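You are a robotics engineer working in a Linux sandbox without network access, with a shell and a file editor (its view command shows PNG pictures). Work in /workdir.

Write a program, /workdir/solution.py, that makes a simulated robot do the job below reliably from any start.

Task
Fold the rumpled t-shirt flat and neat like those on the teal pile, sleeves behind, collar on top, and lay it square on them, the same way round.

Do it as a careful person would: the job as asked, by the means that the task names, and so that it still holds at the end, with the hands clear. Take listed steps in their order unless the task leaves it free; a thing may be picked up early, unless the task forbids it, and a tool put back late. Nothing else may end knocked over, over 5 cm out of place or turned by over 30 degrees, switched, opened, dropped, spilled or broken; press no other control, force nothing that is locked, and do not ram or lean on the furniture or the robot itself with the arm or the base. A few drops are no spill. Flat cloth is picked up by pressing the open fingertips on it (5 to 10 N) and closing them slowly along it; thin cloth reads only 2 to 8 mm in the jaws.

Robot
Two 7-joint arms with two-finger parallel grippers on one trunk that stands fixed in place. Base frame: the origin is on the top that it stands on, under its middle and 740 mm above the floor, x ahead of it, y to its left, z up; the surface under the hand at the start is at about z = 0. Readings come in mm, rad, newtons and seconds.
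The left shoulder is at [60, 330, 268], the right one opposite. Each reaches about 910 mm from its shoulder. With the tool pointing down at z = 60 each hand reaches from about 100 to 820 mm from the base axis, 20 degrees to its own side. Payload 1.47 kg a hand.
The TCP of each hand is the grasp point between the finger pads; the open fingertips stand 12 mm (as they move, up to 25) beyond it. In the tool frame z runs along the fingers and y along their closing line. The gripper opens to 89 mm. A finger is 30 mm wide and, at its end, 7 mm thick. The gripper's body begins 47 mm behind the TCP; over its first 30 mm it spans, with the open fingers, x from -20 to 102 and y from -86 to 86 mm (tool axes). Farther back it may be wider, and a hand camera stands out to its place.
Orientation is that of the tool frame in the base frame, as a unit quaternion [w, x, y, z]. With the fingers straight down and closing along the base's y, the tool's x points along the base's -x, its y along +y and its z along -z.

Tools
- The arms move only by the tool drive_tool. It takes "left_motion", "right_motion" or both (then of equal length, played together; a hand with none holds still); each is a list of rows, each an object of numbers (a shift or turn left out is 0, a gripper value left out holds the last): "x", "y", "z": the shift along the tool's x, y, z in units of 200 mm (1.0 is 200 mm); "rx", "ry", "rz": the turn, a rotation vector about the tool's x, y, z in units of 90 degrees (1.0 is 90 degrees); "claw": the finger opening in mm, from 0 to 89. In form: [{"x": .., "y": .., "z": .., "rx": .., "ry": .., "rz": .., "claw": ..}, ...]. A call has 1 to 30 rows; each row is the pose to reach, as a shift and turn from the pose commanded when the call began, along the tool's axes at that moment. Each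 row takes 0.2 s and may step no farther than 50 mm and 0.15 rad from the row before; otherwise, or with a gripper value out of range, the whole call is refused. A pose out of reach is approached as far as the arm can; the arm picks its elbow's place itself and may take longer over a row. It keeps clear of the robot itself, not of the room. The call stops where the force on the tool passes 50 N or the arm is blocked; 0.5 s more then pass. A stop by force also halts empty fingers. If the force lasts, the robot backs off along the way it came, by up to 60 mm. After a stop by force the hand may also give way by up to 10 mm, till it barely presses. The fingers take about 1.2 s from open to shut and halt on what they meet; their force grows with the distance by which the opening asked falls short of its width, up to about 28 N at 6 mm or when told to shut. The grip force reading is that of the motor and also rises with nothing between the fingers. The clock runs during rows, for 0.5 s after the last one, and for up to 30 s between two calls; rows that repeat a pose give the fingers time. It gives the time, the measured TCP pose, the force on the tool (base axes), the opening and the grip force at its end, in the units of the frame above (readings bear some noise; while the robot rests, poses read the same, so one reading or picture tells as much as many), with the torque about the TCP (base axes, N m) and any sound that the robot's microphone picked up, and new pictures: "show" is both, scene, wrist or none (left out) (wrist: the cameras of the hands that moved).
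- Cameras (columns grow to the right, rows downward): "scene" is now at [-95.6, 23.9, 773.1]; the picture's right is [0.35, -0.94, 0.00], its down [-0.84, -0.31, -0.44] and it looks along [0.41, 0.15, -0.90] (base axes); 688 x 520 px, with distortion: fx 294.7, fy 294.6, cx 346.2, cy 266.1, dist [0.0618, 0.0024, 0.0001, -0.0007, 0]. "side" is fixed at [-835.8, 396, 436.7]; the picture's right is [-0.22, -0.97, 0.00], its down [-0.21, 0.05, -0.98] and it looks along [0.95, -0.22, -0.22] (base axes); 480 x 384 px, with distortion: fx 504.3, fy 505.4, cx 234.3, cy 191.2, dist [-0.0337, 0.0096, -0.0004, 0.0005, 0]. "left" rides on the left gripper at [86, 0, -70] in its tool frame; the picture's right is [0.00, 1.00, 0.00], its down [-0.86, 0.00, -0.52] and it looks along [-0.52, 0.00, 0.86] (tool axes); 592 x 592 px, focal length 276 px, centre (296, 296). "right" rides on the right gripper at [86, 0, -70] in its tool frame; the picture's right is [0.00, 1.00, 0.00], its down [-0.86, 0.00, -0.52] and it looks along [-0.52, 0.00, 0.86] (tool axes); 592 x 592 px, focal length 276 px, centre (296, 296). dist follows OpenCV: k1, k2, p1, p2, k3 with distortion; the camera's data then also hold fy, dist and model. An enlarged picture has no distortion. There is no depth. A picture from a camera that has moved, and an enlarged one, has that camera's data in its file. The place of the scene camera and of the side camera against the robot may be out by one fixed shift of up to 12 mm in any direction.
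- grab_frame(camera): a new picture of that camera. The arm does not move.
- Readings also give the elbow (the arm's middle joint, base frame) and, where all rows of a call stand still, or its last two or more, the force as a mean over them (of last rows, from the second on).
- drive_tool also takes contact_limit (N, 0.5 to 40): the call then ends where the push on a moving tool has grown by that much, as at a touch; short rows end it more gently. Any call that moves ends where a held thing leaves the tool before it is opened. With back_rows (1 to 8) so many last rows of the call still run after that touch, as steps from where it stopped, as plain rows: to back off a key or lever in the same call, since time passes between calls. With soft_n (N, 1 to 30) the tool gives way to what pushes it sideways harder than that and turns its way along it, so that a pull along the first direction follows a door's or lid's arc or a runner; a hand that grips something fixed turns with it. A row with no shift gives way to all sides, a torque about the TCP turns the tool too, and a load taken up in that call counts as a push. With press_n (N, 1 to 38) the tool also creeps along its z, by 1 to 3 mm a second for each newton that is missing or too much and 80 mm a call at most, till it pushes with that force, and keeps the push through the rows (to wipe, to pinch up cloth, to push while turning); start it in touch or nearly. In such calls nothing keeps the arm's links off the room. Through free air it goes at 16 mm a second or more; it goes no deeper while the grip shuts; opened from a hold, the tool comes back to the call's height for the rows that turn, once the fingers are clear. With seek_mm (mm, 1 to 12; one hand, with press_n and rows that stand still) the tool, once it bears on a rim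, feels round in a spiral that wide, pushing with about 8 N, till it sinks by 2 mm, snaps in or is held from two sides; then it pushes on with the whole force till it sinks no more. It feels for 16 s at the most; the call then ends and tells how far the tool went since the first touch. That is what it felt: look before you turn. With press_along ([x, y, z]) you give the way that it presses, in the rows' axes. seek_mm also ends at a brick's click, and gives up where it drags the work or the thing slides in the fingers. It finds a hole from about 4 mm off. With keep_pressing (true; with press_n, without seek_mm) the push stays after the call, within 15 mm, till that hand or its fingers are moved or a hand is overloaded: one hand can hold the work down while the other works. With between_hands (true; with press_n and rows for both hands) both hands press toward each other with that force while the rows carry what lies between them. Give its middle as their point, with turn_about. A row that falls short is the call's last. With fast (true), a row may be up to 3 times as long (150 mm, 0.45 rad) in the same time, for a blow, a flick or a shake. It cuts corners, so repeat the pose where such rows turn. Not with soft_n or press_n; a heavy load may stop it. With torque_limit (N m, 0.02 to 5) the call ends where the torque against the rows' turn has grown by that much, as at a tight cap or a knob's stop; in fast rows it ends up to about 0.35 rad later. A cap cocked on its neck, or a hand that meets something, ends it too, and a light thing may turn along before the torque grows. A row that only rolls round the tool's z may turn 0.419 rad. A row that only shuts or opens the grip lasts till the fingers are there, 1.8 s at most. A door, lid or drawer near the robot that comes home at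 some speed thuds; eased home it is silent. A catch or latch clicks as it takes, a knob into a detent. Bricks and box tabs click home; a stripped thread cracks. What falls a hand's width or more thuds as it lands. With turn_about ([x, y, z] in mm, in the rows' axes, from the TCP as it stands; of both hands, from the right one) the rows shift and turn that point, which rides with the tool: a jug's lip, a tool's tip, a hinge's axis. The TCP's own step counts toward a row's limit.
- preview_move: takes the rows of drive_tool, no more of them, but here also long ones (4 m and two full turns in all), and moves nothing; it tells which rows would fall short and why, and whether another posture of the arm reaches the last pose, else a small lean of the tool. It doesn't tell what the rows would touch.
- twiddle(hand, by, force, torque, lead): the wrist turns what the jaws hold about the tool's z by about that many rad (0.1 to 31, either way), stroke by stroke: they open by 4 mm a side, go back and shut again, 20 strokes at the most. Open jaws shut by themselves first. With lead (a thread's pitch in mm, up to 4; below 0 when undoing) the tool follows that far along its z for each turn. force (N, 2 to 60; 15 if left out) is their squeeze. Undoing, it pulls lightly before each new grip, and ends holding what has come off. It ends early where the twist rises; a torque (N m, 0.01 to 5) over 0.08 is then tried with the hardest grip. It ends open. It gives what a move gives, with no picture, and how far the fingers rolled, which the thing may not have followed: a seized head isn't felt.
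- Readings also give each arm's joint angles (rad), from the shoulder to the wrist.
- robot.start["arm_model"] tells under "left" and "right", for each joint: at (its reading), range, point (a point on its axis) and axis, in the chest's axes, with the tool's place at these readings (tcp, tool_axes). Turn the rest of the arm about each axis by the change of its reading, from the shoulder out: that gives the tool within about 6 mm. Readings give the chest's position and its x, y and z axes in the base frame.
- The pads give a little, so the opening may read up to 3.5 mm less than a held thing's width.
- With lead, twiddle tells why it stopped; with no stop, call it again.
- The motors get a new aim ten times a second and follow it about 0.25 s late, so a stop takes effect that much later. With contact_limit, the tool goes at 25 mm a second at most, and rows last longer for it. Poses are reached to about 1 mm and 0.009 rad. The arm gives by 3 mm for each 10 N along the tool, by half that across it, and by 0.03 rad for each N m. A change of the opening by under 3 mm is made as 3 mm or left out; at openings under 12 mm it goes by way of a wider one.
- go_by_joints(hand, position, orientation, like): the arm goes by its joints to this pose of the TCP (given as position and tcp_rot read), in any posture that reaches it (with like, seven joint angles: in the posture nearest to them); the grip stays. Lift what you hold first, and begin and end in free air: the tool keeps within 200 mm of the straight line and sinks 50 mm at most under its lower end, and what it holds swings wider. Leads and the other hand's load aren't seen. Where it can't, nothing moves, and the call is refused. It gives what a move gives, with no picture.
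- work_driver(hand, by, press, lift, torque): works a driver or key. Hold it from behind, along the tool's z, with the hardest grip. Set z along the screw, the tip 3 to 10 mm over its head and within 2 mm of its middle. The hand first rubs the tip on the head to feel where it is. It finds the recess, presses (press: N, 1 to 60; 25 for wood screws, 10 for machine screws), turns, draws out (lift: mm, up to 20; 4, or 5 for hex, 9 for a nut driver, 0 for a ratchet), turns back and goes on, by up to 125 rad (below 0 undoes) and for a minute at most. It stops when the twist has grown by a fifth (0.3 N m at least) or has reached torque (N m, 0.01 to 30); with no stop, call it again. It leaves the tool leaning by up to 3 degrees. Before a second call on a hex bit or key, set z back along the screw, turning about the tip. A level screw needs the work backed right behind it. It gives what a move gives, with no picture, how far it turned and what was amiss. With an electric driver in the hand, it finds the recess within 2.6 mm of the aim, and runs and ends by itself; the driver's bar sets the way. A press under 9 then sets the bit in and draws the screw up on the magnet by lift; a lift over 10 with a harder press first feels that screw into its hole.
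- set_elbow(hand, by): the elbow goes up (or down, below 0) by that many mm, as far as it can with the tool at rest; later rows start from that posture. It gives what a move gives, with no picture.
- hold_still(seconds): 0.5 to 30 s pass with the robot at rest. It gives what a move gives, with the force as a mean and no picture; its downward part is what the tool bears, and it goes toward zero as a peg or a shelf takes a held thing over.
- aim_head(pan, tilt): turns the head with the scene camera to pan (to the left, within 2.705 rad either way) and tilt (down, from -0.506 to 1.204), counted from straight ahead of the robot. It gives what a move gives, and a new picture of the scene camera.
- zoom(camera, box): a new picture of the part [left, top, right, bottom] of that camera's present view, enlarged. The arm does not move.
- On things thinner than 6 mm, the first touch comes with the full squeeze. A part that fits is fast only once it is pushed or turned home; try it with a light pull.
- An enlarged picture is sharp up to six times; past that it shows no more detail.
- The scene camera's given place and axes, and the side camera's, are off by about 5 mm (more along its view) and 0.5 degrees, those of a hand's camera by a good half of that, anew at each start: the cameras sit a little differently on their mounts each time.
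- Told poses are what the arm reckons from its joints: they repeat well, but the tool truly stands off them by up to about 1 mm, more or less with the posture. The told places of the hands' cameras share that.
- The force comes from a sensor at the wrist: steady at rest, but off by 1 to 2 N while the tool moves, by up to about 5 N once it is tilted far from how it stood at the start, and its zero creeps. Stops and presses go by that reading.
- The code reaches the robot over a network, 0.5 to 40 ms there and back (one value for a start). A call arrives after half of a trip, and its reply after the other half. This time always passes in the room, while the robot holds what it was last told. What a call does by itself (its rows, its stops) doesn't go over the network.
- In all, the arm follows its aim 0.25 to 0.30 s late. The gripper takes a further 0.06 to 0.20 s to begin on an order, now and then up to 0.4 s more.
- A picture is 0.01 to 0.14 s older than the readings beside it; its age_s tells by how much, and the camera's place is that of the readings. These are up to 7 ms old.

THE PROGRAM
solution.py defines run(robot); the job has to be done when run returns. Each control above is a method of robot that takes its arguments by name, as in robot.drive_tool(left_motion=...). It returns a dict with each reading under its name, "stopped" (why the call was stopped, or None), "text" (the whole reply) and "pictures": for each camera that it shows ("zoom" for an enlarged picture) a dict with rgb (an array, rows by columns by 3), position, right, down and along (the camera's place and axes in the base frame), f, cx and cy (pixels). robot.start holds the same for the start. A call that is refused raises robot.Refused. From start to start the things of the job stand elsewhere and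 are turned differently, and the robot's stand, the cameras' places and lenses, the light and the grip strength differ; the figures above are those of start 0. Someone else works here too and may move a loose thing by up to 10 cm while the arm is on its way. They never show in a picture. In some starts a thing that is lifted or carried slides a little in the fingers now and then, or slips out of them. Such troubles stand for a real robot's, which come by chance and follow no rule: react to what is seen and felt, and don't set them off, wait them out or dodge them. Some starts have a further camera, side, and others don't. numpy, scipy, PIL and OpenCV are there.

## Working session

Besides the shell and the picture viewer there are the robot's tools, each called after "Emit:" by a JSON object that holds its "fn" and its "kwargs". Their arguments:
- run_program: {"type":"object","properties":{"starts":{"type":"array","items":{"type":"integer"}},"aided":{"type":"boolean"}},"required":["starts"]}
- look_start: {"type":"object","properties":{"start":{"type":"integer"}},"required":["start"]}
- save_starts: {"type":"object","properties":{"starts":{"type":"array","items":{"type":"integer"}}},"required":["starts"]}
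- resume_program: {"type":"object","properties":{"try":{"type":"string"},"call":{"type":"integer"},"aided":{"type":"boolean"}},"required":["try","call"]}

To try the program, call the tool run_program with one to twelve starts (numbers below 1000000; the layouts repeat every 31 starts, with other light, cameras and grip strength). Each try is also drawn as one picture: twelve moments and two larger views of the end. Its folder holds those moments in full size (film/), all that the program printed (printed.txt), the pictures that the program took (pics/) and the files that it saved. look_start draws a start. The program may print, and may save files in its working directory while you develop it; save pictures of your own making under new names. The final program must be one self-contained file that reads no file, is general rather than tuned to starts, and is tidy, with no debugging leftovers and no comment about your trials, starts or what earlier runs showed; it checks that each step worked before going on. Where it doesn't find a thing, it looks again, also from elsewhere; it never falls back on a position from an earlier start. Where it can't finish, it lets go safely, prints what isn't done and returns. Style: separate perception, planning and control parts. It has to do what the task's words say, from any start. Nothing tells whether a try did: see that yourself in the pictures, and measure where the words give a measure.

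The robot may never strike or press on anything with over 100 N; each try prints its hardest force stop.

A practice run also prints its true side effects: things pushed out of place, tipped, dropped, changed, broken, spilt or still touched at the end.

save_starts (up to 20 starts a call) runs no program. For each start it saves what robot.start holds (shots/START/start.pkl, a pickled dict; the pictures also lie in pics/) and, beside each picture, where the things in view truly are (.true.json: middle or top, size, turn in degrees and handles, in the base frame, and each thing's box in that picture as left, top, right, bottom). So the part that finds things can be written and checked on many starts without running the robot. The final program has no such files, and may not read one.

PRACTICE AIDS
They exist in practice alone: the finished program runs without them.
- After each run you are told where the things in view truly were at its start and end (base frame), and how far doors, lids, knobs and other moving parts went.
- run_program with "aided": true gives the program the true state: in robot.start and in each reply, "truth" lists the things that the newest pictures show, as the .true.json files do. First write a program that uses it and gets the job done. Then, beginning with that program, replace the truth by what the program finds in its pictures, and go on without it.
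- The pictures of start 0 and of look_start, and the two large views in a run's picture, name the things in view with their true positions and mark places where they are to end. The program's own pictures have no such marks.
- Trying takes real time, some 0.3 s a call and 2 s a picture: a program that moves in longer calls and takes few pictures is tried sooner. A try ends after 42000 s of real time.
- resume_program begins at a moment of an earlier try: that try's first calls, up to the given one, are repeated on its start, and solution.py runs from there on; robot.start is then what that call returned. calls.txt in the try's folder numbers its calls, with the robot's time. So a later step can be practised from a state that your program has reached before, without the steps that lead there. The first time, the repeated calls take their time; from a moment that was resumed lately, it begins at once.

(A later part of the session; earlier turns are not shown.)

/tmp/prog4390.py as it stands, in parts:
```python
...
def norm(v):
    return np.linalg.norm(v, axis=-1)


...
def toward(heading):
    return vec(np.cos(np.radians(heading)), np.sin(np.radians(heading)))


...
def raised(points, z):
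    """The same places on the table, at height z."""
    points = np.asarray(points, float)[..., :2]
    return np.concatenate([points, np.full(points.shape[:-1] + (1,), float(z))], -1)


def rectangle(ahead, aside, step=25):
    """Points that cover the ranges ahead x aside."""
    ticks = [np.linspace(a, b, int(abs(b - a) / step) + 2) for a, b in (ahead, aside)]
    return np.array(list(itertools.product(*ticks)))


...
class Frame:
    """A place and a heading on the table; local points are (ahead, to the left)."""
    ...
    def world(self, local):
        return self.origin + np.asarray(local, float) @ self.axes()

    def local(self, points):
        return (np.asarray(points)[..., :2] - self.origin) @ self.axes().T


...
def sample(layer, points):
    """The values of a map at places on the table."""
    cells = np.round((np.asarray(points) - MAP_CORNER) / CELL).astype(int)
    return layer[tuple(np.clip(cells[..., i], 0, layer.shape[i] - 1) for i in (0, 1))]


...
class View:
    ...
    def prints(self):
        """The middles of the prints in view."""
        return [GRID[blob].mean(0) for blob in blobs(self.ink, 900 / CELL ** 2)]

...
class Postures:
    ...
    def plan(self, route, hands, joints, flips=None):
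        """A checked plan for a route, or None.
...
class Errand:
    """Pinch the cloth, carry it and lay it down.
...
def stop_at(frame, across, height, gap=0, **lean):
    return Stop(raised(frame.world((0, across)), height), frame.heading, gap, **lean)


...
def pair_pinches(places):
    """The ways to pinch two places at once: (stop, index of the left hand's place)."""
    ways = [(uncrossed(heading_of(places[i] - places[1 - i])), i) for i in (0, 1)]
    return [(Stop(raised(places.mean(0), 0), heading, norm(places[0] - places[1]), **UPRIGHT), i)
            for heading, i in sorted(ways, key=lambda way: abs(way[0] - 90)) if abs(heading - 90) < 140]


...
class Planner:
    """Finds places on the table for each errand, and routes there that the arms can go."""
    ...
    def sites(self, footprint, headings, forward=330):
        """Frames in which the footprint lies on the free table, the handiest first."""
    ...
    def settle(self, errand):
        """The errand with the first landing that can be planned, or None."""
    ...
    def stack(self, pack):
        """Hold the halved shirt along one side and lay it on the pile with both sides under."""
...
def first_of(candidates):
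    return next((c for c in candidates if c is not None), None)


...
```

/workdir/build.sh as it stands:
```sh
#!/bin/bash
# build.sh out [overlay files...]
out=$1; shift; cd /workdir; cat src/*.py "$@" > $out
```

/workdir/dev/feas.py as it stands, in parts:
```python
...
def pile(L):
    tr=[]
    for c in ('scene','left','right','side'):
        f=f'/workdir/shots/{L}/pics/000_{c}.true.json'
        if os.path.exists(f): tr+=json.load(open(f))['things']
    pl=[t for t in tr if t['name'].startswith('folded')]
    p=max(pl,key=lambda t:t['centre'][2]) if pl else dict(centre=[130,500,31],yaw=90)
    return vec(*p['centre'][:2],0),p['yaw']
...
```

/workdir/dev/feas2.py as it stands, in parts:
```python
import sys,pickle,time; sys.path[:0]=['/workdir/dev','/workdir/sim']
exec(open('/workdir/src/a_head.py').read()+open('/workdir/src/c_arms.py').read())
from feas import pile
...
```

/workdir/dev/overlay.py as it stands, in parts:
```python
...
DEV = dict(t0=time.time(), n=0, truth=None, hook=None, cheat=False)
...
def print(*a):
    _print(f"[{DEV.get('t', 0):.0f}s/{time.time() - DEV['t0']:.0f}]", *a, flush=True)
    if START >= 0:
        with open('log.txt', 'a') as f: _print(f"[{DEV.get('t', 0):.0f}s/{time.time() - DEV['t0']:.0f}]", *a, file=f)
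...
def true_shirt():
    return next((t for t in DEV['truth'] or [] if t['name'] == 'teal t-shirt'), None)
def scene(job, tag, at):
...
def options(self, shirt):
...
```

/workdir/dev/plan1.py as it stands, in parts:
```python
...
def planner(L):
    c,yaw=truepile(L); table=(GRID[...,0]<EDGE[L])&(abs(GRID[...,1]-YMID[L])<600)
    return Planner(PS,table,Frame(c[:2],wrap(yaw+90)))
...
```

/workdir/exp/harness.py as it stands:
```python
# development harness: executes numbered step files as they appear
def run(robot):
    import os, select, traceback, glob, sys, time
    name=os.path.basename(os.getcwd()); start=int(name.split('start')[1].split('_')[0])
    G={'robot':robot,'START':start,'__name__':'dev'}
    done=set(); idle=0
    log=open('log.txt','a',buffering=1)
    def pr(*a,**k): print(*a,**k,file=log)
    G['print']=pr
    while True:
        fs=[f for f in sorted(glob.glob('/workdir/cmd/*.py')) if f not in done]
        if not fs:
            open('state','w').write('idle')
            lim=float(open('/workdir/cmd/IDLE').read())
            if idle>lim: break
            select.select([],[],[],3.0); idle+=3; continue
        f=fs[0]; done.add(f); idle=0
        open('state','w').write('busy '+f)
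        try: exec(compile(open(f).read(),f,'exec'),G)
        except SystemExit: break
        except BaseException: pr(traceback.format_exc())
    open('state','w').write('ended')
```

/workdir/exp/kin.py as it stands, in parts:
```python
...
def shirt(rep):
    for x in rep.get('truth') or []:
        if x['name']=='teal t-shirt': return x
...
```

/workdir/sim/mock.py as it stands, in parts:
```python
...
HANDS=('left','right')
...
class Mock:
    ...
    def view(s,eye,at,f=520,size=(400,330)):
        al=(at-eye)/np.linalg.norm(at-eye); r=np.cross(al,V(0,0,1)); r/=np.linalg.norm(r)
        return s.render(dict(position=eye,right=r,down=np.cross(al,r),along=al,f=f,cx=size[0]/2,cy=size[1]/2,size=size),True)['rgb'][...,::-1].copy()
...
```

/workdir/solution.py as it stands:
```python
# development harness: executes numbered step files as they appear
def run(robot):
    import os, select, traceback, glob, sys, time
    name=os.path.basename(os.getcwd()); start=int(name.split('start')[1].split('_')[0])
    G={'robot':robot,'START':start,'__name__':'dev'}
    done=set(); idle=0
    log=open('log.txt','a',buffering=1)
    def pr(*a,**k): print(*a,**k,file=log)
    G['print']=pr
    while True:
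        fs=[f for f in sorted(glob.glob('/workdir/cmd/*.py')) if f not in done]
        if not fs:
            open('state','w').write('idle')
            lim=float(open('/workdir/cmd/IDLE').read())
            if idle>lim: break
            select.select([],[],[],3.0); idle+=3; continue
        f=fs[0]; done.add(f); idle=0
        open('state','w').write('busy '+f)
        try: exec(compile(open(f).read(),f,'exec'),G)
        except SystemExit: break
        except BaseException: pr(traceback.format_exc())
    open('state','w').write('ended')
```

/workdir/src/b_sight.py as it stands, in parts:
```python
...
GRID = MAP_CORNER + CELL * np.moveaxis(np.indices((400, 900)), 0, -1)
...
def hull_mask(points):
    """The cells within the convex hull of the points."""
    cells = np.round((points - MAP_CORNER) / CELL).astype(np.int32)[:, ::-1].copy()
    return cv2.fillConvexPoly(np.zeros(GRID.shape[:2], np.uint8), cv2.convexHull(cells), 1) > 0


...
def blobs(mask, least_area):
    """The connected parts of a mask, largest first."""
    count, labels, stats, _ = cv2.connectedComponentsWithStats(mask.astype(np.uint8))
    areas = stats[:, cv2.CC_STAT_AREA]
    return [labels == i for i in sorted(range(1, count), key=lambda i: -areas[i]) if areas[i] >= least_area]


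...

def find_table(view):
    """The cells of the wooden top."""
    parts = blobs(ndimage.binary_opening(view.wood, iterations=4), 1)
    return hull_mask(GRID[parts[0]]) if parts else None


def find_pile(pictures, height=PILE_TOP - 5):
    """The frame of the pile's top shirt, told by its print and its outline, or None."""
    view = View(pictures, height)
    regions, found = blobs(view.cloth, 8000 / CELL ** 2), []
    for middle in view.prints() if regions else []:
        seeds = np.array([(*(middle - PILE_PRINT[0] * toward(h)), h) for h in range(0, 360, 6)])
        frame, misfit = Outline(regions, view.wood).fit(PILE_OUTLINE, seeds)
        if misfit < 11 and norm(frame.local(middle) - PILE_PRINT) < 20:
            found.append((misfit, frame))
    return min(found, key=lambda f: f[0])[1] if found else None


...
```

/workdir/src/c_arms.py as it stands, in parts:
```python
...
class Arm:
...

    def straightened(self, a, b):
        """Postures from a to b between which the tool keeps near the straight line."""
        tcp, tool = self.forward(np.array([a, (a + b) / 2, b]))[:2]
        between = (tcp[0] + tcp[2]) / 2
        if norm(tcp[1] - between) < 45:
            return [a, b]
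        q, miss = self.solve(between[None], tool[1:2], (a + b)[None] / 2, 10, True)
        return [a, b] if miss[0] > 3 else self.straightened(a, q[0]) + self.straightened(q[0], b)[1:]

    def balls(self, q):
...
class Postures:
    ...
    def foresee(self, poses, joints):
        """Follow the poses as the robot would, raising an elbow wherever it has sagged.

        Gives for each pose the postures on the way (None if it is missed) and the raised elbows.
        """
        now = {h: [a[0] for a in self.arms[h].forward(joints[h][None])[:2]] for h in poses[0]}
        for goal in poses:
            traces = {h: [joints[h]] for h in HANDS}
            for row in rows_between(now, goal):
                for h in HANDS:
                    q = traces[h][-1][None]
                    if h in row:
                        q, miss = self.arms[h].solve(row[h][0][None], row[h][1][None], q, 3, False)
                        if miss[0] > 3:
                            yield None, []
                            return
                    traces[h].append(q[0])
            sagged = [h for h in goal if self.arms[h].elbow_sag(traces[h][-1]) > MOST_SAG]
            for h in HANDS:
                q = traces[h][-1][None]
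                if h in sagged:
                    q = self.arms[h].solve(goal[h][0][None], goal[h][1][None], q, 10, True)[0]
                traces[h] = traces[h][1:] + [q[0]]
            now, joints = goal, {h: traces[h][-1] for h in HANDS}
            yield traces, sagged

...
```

```bash
cd /workdir; python - <<'E'
s=open('src/c_arms.py').read()
s=s.replace("def straightened(self, a, b):","def straightened(self, a, b, splits=3):")
s=s.replace("        if norm(tcp[1] - between) < 45:\n","        if norm(tcp[1] - between) < 45 or not splits:\n")
s=s.replace("        return [a, b] if miss[0] > 3 else self.straightened(a, q[0]) + self.straightened(q[0], b)[1:]\n",
"""        if miss[0] > 3:
            return [a, b]
        return self.straightened(a, q[0], splits - 1) + self.straightened(q[0], b, splits - 1)[1:]
""")
open('src/c_arms.py','w').write(s)
E
(timeout 570 python dev/runmock.py 1 "rounds=2,cheat=True,state=ctl.flat((330,150),180,True)" 2>&1 | tail -60)
```

```text
[13s/3] pile (array([ 288.5, -230.7]), np.float64(1.8), [('left', 1), ('right', 1)]) []
[18s/4] shirt at [331. 150.] area 1398 seen 1.00 len 511 neck [144. 150.] 180 fit 2.9 up True prints [[-128.0, 0.0]] hem [[519.0, 289.0], [519.0, 11.0]] fit 1.1
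[18s/4]       truth {'own_corners': [[535.0, -10.0, 2.0], [535.0, 310.0, 2.0], [239.0, 406.0, 2.0], [239.0, -106.0, 2.0]], 'neck': [143.0, 150.0, 2.0], 'top_z': 2}
[18s/4]       cheat neck [144. 150.] 180 fit 2.9
[18s/4]       cheat hem [[519.0, 289.0], [519.0, 11.0]] 1.1
[18s/4]    an option has no plan
[18s/4] ERRAND turn over ('left', 'right') pinch [519. 150.   0.] 90 278 landing [458. 128. 417.] [168. 128.  25.] 90 {'left': 0, 'right': 1}
[31s/6]    pinched l: [519. 289.   3.] o=3.9 F=[0.3, 0.0, 7.2] r: [519.  11.   3.] o=3.9 F=[0.2, -0.1, 7.0]
[34s/7]    held l: [458. 267. 415.] o=3.9 F=[-0.2, 0.2, -0.2] r: [458. -11. 415.] o=3.9 F=[-0.2, 0.3, 0.5]
[35s/7]    stopped: stopped: contact limit
[36s/7]    held l: [458. 265. 415.] o=3.9 F=[0.3, -0.3, 0.1] r: [458. -10. 415.] o=3.9 F=[-0.2, -0.2, 0.0]
[37s/8]    held l: [458. 266. 417.] o=3.9 F=[0.2, -0.4, -0.2] r: [458. -10. 417.] o=3.9 F=[0.2, -0.2, -0.1]
[40s/9]    held l: [168. 266.  98.] o=3.9 F=[-0.2, -0.6, -0.1] r: [168. -10.  98.] o=3.9 F=[-0.5, 0.0, -0.1]
[40s/9]    held l: [168. 266.  25.] o=3.9 F=[0.3, 0.6, -0.0] r: [168. -10.  25.] o=3.9 F=[-0.1, -0.1, -0.1]
[54s/11] shirt at [278. 129.] area 1072 seen 1.00 len 449 neck [426. 130.] -0 fit 2.8 up False prints [] hem [[132.0, -11.0], [129.0, 268.0]] fit 1.1
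[54s/11]       truth {'own_corners': [[175.0, -19.0, 5.0], [184.0, 279.0, 8.0], [382.0, 300.0, 7.0], [383.0, -49.0, 6.0]], 'neck': [427.0, 130.0, 2.0], 'top_z': 14}
[54s/11]       cheat neck [426. 130.] -0 fit 2.8
[54s/21] ERRAND halve ('left', 'right') pinch [404. 129.   0.] 90 251 landing [188. 274. 385.] [225. 264.  12.] 75 {'left': 1, 'right': 0}
[63s/24]    pinched l: [403. 254.   6.] o=3.2 F=[-0.1, -0.3, 6.9] r: [404.   4.   3.] o=3.8 F=[-0.0, 0.2, 7.2]
[67s/26]    held l: [220. 395. 383.] o=3.2 F=[0.0, -0.1, 0.2] r: [155. 153. 383.] o=3.8 F=[0.7, 0.2, 0.2]
[68s/26]    held l: [220. 395. 385.] o=3.2 F=[-0.4, 0.1, 0.1] r: [155. 153. 385.] o=3.8 F=[-0.1, 0.7, 0.1]
[68s/27]    held l: [230. 392. 370.] o=3.2 F=[-0.2, -0.4, -0.0] r: [165. 150. 370.] o=3.8 F=[0.1, 0.4, -0.3]
[71s/28]    held l: [447. 334. 190.] o=3.2 F=[-0.3, -0.8, -0.2] r: [382.  92. 190.] o=3.8 F=[0.0, 0.4, 0.1]
[74s/31]    held l: [257. 385.  12.] o=3.2 F=[0.1, -0.1, -0.0] r: [192. 143.  12.] o=3.8 F=[-0.3, -0.1, 0.3]
[77s/32] The shirt is not folded on the pile: the shirt would not come out neat
{'x': (-588, -354), 'y': (-29, 20), 'z': (2, 27), 'neck': [-488.0, -26.0, 12.0]}
```

```bash
cd /workdir; (timeout 570 python dev/runmock.py 1 "rounds=2,cheat=True,state=ctl.flat((280,150),0,True)" 2>&1 | tail -60)
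```

```text
[13s/3] pile (array([ 288.5, -230.7]), np.float64(1.8), [('left', 1), ('right', 1)]) []
[17s/4] shirt at [278. 150.] area 1400 seen 0.97 len 513 neck [466. 150.] -0 fit 2.8 up True prints [[-128.0, 0.0]] hem [[91.0, 13.0], [107.0, 290.0]] fit 1.9
[17s/4]       truth {'own_corners': [[75.0, 310.0, 2.0], [75.0, -10.0, 2.0], [371.0, -106.0, 2.0], [371.0, 406.0, 2.0]], 'neck': [467.0, 150.0, 2.0], 'top_z': 2}
[17s/4]       cheat neck [466. 150.] -0 fit 2.8
[17s/4]    an option has no plan
[17s/4]    an option has no plan
[17s/5]    an option has no plan
[17s/5]    an option has no plan
[17s/5]    an option has no plan
[17s/5]    an option has no plan
[17s/5]    an option has no plan
[17s/5] The shirt is not folded on the pile: no way was found to take hold of the shirt
{'x': (-540, -217), 'y': (-93, 94), 'z': (2, 2), 'neck': [-375.0, 190.0, 2.0]}
```

```bash
cd /workdir; python - <<'E'
s=open('src/b_sight.py').read()
old=s[s.index("def find_table(view):"):s.index("def find_pile(")]
new='''def find_table(view):
    """The cells of the wooden top."""
    wood = ndimage.binary_opening(view.wood, iterations=4)
    parts = blobs(wood | ndimage.binary_dilation(view.cloth, iterations=4), 1)
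    return hull_mask(GRID[parts[0] & wood]) if parts and (parts[0] & wood).any() else None


'''
s=s.replace(old,new)
open('src/b_sight.py','w').write(s)
E
(timeout 570 python dev/runmock.py 1 "rounds=2,cheat=True,state=ctl.flat((280,150),0,True)" 2>&1 | tail -60)
```

```text
[13s/3] pile (array([ 288.5, -230.7]), np.float64(1.8), [('left', 1), ('right', 1)]) []
[17s/5] shirt at [278. 150.] area 1400 seen 0.97 len 513 neck [466. 150.] -0 fit 2.8 up True prints [[-128.0, 0.0]] hem [[91.0, 13.0], [107.0, 290.0]] fit 1.9
[17s/5]       truth {'own_corners': [[75.0, 310.0, 2.0], [75.0, -10.0, 2.0], [371.0, -106.0, 2.0], [371.0, 406.0, 2.0]], 'neck': [467.0, 150.0, 2.0], 'top_z': 2}
[17s/5]       cheat neck [466. 150.] -0 fit 2.8
[17s/7] ERRAND halve ('left', 'right') pinch [444. 150.   0.] 90 252 landing [423. 167. 385.] [385. 167.  12.] 90 {'left': 0, 'right': 0}
[27s/9]    pinched l: [444. 276.   3.] o=3.8 F=[-0.0, 0.1, 7.3] r: [445.  24.   3.] o=3.8 F=[0.3, -0.3, 7.0]
[29s/10]    held l: [423. 293. 383.] o=3.8 F=[0.0, -0.0, 0.1] r: [423.  41. 383.] o=3.8 F=[0.0, 0.1, -0.1]
[30s/11]    held l: [423. 293. 385.] o=3.8 F=[-0.1, -0.3, -0.3] r: [423.  41. 385.] o=3.8 F=[0.0, -0.0, 0.0]
[31s/11]    held l: [413. 293. 370.] o=3.8 F=[-0.0, -0.2, 0.2] r: [413.  41. 370.] o=3.8 F=[0.4, -0.0, -0.1]
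[34s/13]    held l: [188. 293. 190.] o=3.8 F=[0.0, 0.1, 0.1] r: [188.  41. 190.] o=3.8 F=[-0.2, 0.3, 0.3]
[36s/15]    held l: [385. 293.  12.] o=3.8 F=[0.3, -0.3, 0.1] r: [385.  41.  12.] o=3.8 F=[0.1, 0.5, -0.2]
[45s/17] shirt at [312. 158.] area 685 seen 1.00 len 412 neck [405. 192.] -1 fit 6.9 up True prints [[-116.0, -25.0]] hem [[226.0, 32.0], [238.0, 312.0]] fit 2.3
[45s/17]       truth {'own_corners': [[413.0, 327.0, 2.0], [401.0, 8.0, 2.0], [272.0, 12.0, 6.0], [300.0, 288.0, 7.0]], 'neck': [386.0, 164.0, 5.0], 'top_z': 15}
[45s/17]       cheat hem [[397.0, 306.0], [388.0, 32.0]] 4.2
[45s/18] ERRAND turn over ('left', 'right') pinch [392. 169.   0.] 88 274 landing [458. 128. 417.] [168. 128.  25.] 90 {'left': 1, 'right': 1}
[57s/20]    pinched l: [397. 306.   3.] o=7.0 F=[0.6, 0.3, 6.8] r: [388.  32.   3.] o=7.4 F=[0.3, 0.1, 6.3]
[60s/21]    held l: [458. 265. 415.] o=7.0 F=[-0.4, 0.3, -0.1] r: [458. -10. 415.] o=7.4 F=[-0.5, 0.2, -0.1]
[60s/21]    stopped: stopped: contact limit
[61s/22]    held l: [458. 264. 415.] o=7.0 F=[-0.1, 0.2, 0.3] r: [458.  -8. 415.] o=7.4 F=[0.4, -0.1, 0.3]
[62s/22]    held l: [458. 263. 417.] o=7.0 F=[-0.1, -0.0, -0.1] r: [458.  -8. 417.] o=7.4 F=[-0.3, 0.2, 0.0]
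[65s/23]    held l: [168. 263.  98.] o=7.0 F=[-0.1, 0.2, -0.3] r: [168.  -8.  98.] o=7.4 F=[-0.0, -0.2, -0.1]
[66s/23]    held l: [168. 263.  25.] o=7.0 F=[0.0, 0.1, 0.2] r: [168.  -8.  25.] o=7.4 F=[-0.2, -0.1, 0.3]
[69s/24] The shirt is not folded on the pile: the shirt would not come out neat
{'x': (-480, -251), 'y': (-58, -160), 'z': (2, 46), 'neck': [-360.0, -109.0, 15.0]}
```

View /workdir/view/m1.png

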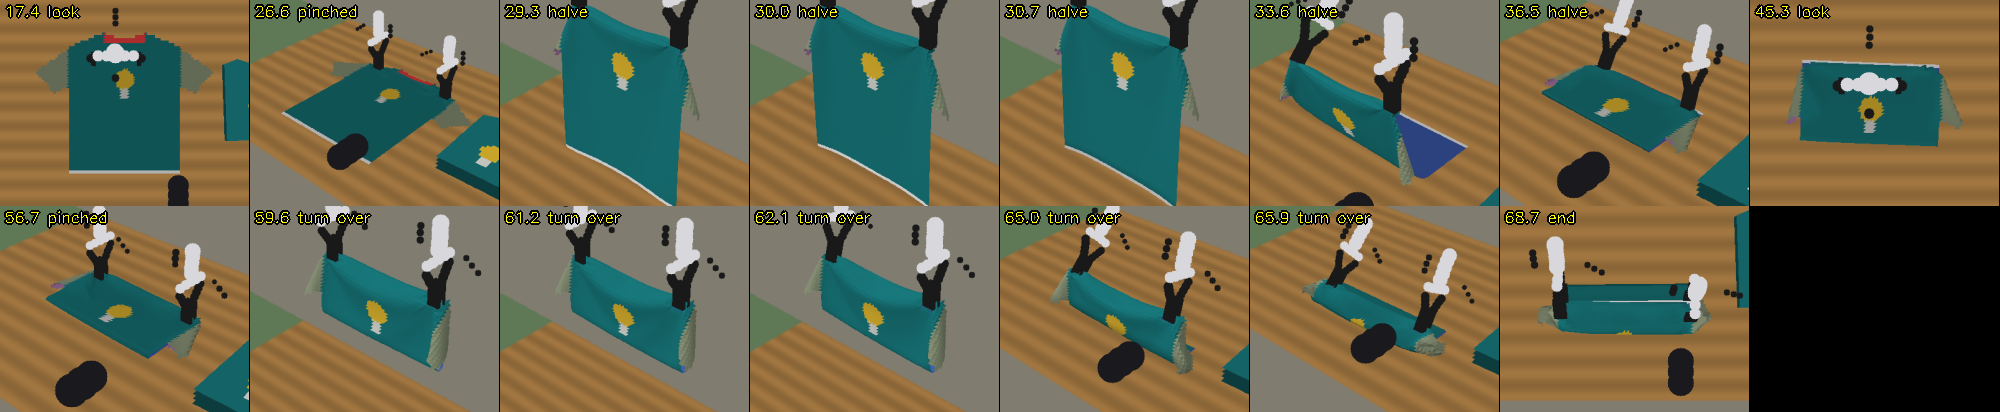

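```bash
cd /workdir; cp -r src old/src_v1; cat > dev/x10.py <<'E'


# ---- experiment 10
DEV['cheat'] = True
ROUNDS = 9
VAR = max(START, 0) % 3
FOLDING = [(-112, 255), (-102, 220), (100, 12)]
def zigzag2(frame, sense, gap, path, roll):
    *turns, (end, low) = path
    r = tuple(sorted(-sense * x for x in roll))
    return [stop_at(frame, sense * a, h, gap, pitch=LEVEL) for a, h in turns] + [
        stop_at(frame, sense * end, low, gap, roll=r, pitch=LEVEL), stop_at(frame, sense * (end + 10), low + 55, gap, roll=r, pitch=LEVEL), stop_at(frame, sense * end, 180, max(gap, 260))]
def halvings(self, gap, sense, fold=False):
    body, sleeves = rectangle((-170, 170), (-120, 120)), rectangle((-255, 255), (-70, 70))
    for need in (True, False):
      for site in itertools.islice(self.sites(np.r_[body, sleeves], (90, 75, 105, 60, 120)), 14):
        landing = zigzag2(site, -sense, gap, FOLDING, (0, 30, 45)) if fold else zigzag2(site, sense, gap, HALVING, [(0, 30, 45), (-15, 0, 15), (-30, -15, 0)][VAR])
        if self.postures.plan(landing, HANDS, self.postures.rest) and (not need or self.stack(Frame(site.origin, site.heading + 90 * sense))):
            DEV['site'] = Frame(site.origin, site.heading + 90 * sense); yield landing
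Planner.halvings = halvings
def fold(self, neck):
    places = neck.world([(-203, 115), (-203, -115)])
    return first_of(self.settle(Errand("halve", HANDS, pinch, 45, lambda gap, l=l: self.halvings(gap, -1 if l == 0 else 1, True))) for pinch, l in pair_pinches(places))
def options2(self, shirt):
    gen = options(self, shirt)
    if shirt is None: yield from gen; return
    _halve, _stack = Planner.halve, Planner.stack
    def halve(pl, shoulders, up):
        neck = shirt.neck()[0]
        if up and sample(shirt.region, neck.world(rectangle((-235, -60), (-135, 135)))).mean() > .97:
            e = fold(pl, neck); print('   FOLD LINE', bool(e))
            if e: DEV['kind'] = 'fold'; return e
        DEV['kind'] = 'z'; return _halve(pl, shoulders, up)
    Planner.halve = halve
    try:
        first = None
        if self.last == 'halve' and shirt.view.prints():
            DEV['halves'] = DEV.get('halves', 0) + 1; site = DEV['site']
            print('   HALVED', DEV['kind'], VAR, 'site', site.origin.round(), site.heading, 'prints', [site.local(p).round() for p in shirt.view.prints()], 'extent', site.local(shirt.cells).min(0).round(), site.local(shirt.cells).max(0).round())
            t = true_shirt()
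            if t: print('      local neck', site.local(np.array(t['neck'])).round(), 'corners', site.local(np.array(t['own_corners'])).round().tolist())
            pack = Frame(shirt.view.prints()[0] + 35 * toward(site.heading), site.heading)
            if DEV['halves'] > (DEV['kind'] == 'z' and START % 2):
                first = self.planner.stack(pack); print('   stack planned', bool(first))
        e = first or first_of(gen)
    finally: Planner.halve = _halve
    yield e
Job.options = options2
_adv = Job.advance
def advance(self):
    r = _adv(self)
    if self.last == 'stack': scene(self, 'final', raised(self.planner.pile.origin, 50)); return True
    return r
Job.advance = advance
E
sed -i 's#P=load(\[./workdir/dev/overlay.py.\]);#P=load(["/workdir/dev/overlay.py"]+sys.argv[3:]);#' dev/runmock.py; grep -n "P=load" dev/runmock.py
(timeout 570 python dev/runmock.py 1 "rounds=2,cheat=True,state=ctl.flat((280,150),0,True)" dev/x10.py 2>&1 | tail -60)
```

```text
10:    P=load(["/workdir/dev/overlay.py"]+sys.argv[3:]); P.ROUNDS=kw.pop('rounds',8); P.DEV['cheat']=kw.pop('cheat',False)
[13s/2] pile (array([ 288.5, -230.7]), np.float64(1.8), [('left', 1), ('right', 1)]) []
[17s/3] shirt at [278. 150.] area 1400 seen 0.97 len 513 neck [466. 150.] -0 fit 2.8 up True prints [[-128.0, 0.0]] hem [[91.0, 13.0], [107.0, 290.0]] fit 1.9
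[17s/3]       truth {'own_corners': [[75.0, 310.0, 2.0], [75.0, -10.0, 2.0], [371.0, -106.0, 2.0], [371.0, 406.0, 2.0]], 'neck': [467.0, 150.0, 2.0], 'top_z': 2}
[17s/3]       cheat neck [466. 150.] -0 fit 2.8
[17s/5]    FOLD LINE True
[17s/5] ERRAND halve ('left', 'right') pinch [263. 150.   0.] 90 230 landing [425. 167. 255.] [213. 167.  12.] 90 {'left': 0, 'right': 1}
[30s/7]    pinched l: [263. 265.   6.] o=3.8 F=[0.0, 0.2, 7.1] r: [262.  35.   3.] o=3.9 F=[0.0, -0.0, 6.9]
[32s/8]    held l: [425. 282. 253.] o=3.8 F=[-0.1, -0.3, -0.3] r: [425.  52. 253.] o=3.9 F=[0.0, -0.1, 0.0]
[33s/9]    held l: [425. 282. 255.] o=3.8 F=[-0.1, -0.2, 0.2] r: [425.  52. 255.] o=3.9 F=[0.4, -0.1, -0.1]
[34s/9]    held l: [415. 282. 220.] o=3.8 F=[0.0, 0.0, 0.1] r: [415.  52. 220.] o=3.9 F=[-0.2, 0.3, 0.3]
[37s/11]    held l: [213. 282.  12.] o=3.8 F=[0.3, -0.9, 0.1] r: [213.  52.  12.] o=3.9 F=[0.1, 1.1, -0.2]
[48s/13]    HALVED fold 0 site [313. 167.] 0 prints [array([-30.,   0.])] extent [-121. -217.] [117. 193.]
[48s/13]       local neck [100.   0.] corners [[22.0, 154.0], [38.0, -161.0], [46.0, -175.0], [53.0, 172.0]]
[48s/14]    stack planned True
[48s/14] ERRAND stack ('left', 'right') pinch [309. 262.   0.] 0 142 landing [ 276. -131.  427.] [ 276. -131.   50.] 2 {'left': 0, 'right': 0}
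[59s/16]    pinched l: [380. 262.   9.] o=4.2 F=[-0.1, -0.1, 7.2] r: [238. 262.   6.] o=7.5 F=[0.3, 0.4, 6.9]
[64s/19]    held l: [ 347. -129.  425.] o=4.2 F=[0.3, -0.1, -0.0] r: [ 205. -133.  425.] o=7.5 F=[-0.1, -0.3, 0.2]
[64s/19]    held l: [ 347. -129.  427.] o=4.2 F=[0.0, -0.1, 0.2] r: [ 205. -133.  427.] o=7.5 F=[-0.3, -0.0, -0.2]
[65s/20]    held l: [ 348. -154.  402.] o=4.2 F=[-0.1, 0.0, 0.1] r: [ 206. -158.  402.] o=7.5 F=[0.2, -0.2, -0.1]
[68s/21]    held l: [ 354. -337.  227.] o=4.2 F=[0.3, -0.1, 0.1] r: [ 212. -341.  227.] o=7.5 F=[-0.1, -0.2, 0.0]
[70s/22]    held l: [ 351. -229.  147.] o=4.2 F=[-0.1, -0.3, 0.1] r: [ 209. -233.  147.] o=7.5 F=[-0.4, -0.5, -0.1]
[71s/24]    held l: [ 347. -129.   50.] o=4.2 F=[0.1, -0.0, 0.3] r: [ 205. -133.   50.] o=7.5 F=[-0.7, -0.3, -0.4]
[80s/26] STACKED ['it sticks out over the pile'] {'name': 'teal t-shirt', 'centre': [258.0, -219.0, 50.0], 'own_corners': [[314.0, -197.0, 50.0], [316.0, -252.0, 47.0], [257.0, -182.0, 44.0], [281.0, -259.0, 51.0]], 'neck': [374.0, -225.0, 44.0], 'top_z': 74, 'lies_open': 0}
[80s/26]    local corners [[-281.0, 240.0]] neck [86.  3.]
[80s/26] The shirt has to be folded again: it sticks out over the pile
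[80s/26] The shirt lies folded on the pile.
{'x': (-22, 6), 'y': (-18, -8), 'z': (29, 74), 'neck': [-3.0, 84.0, 44.0]}
```

View /workdir/view/m1.png

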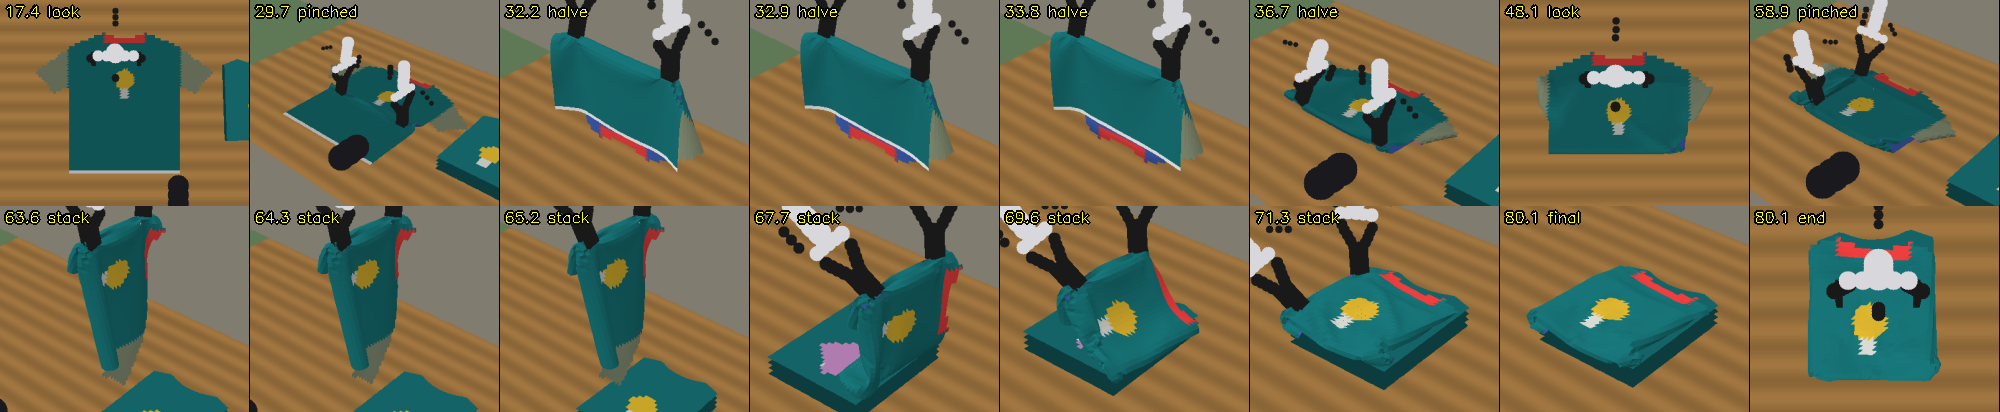

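```bash
cd /workdir; cp solution.py old/harness.py; ./build.sh solution.py dev/overlay.py dev/x10.py; python -c "
import ast;ast.parse(open('/workdir/solution.py').read())"; ls runs/009 runs/009/* | head -40
```

```text
ls: cannot access 'runs/009': No such file or directory
ls: cannot access 'runs/009/*': No such file or directory
```

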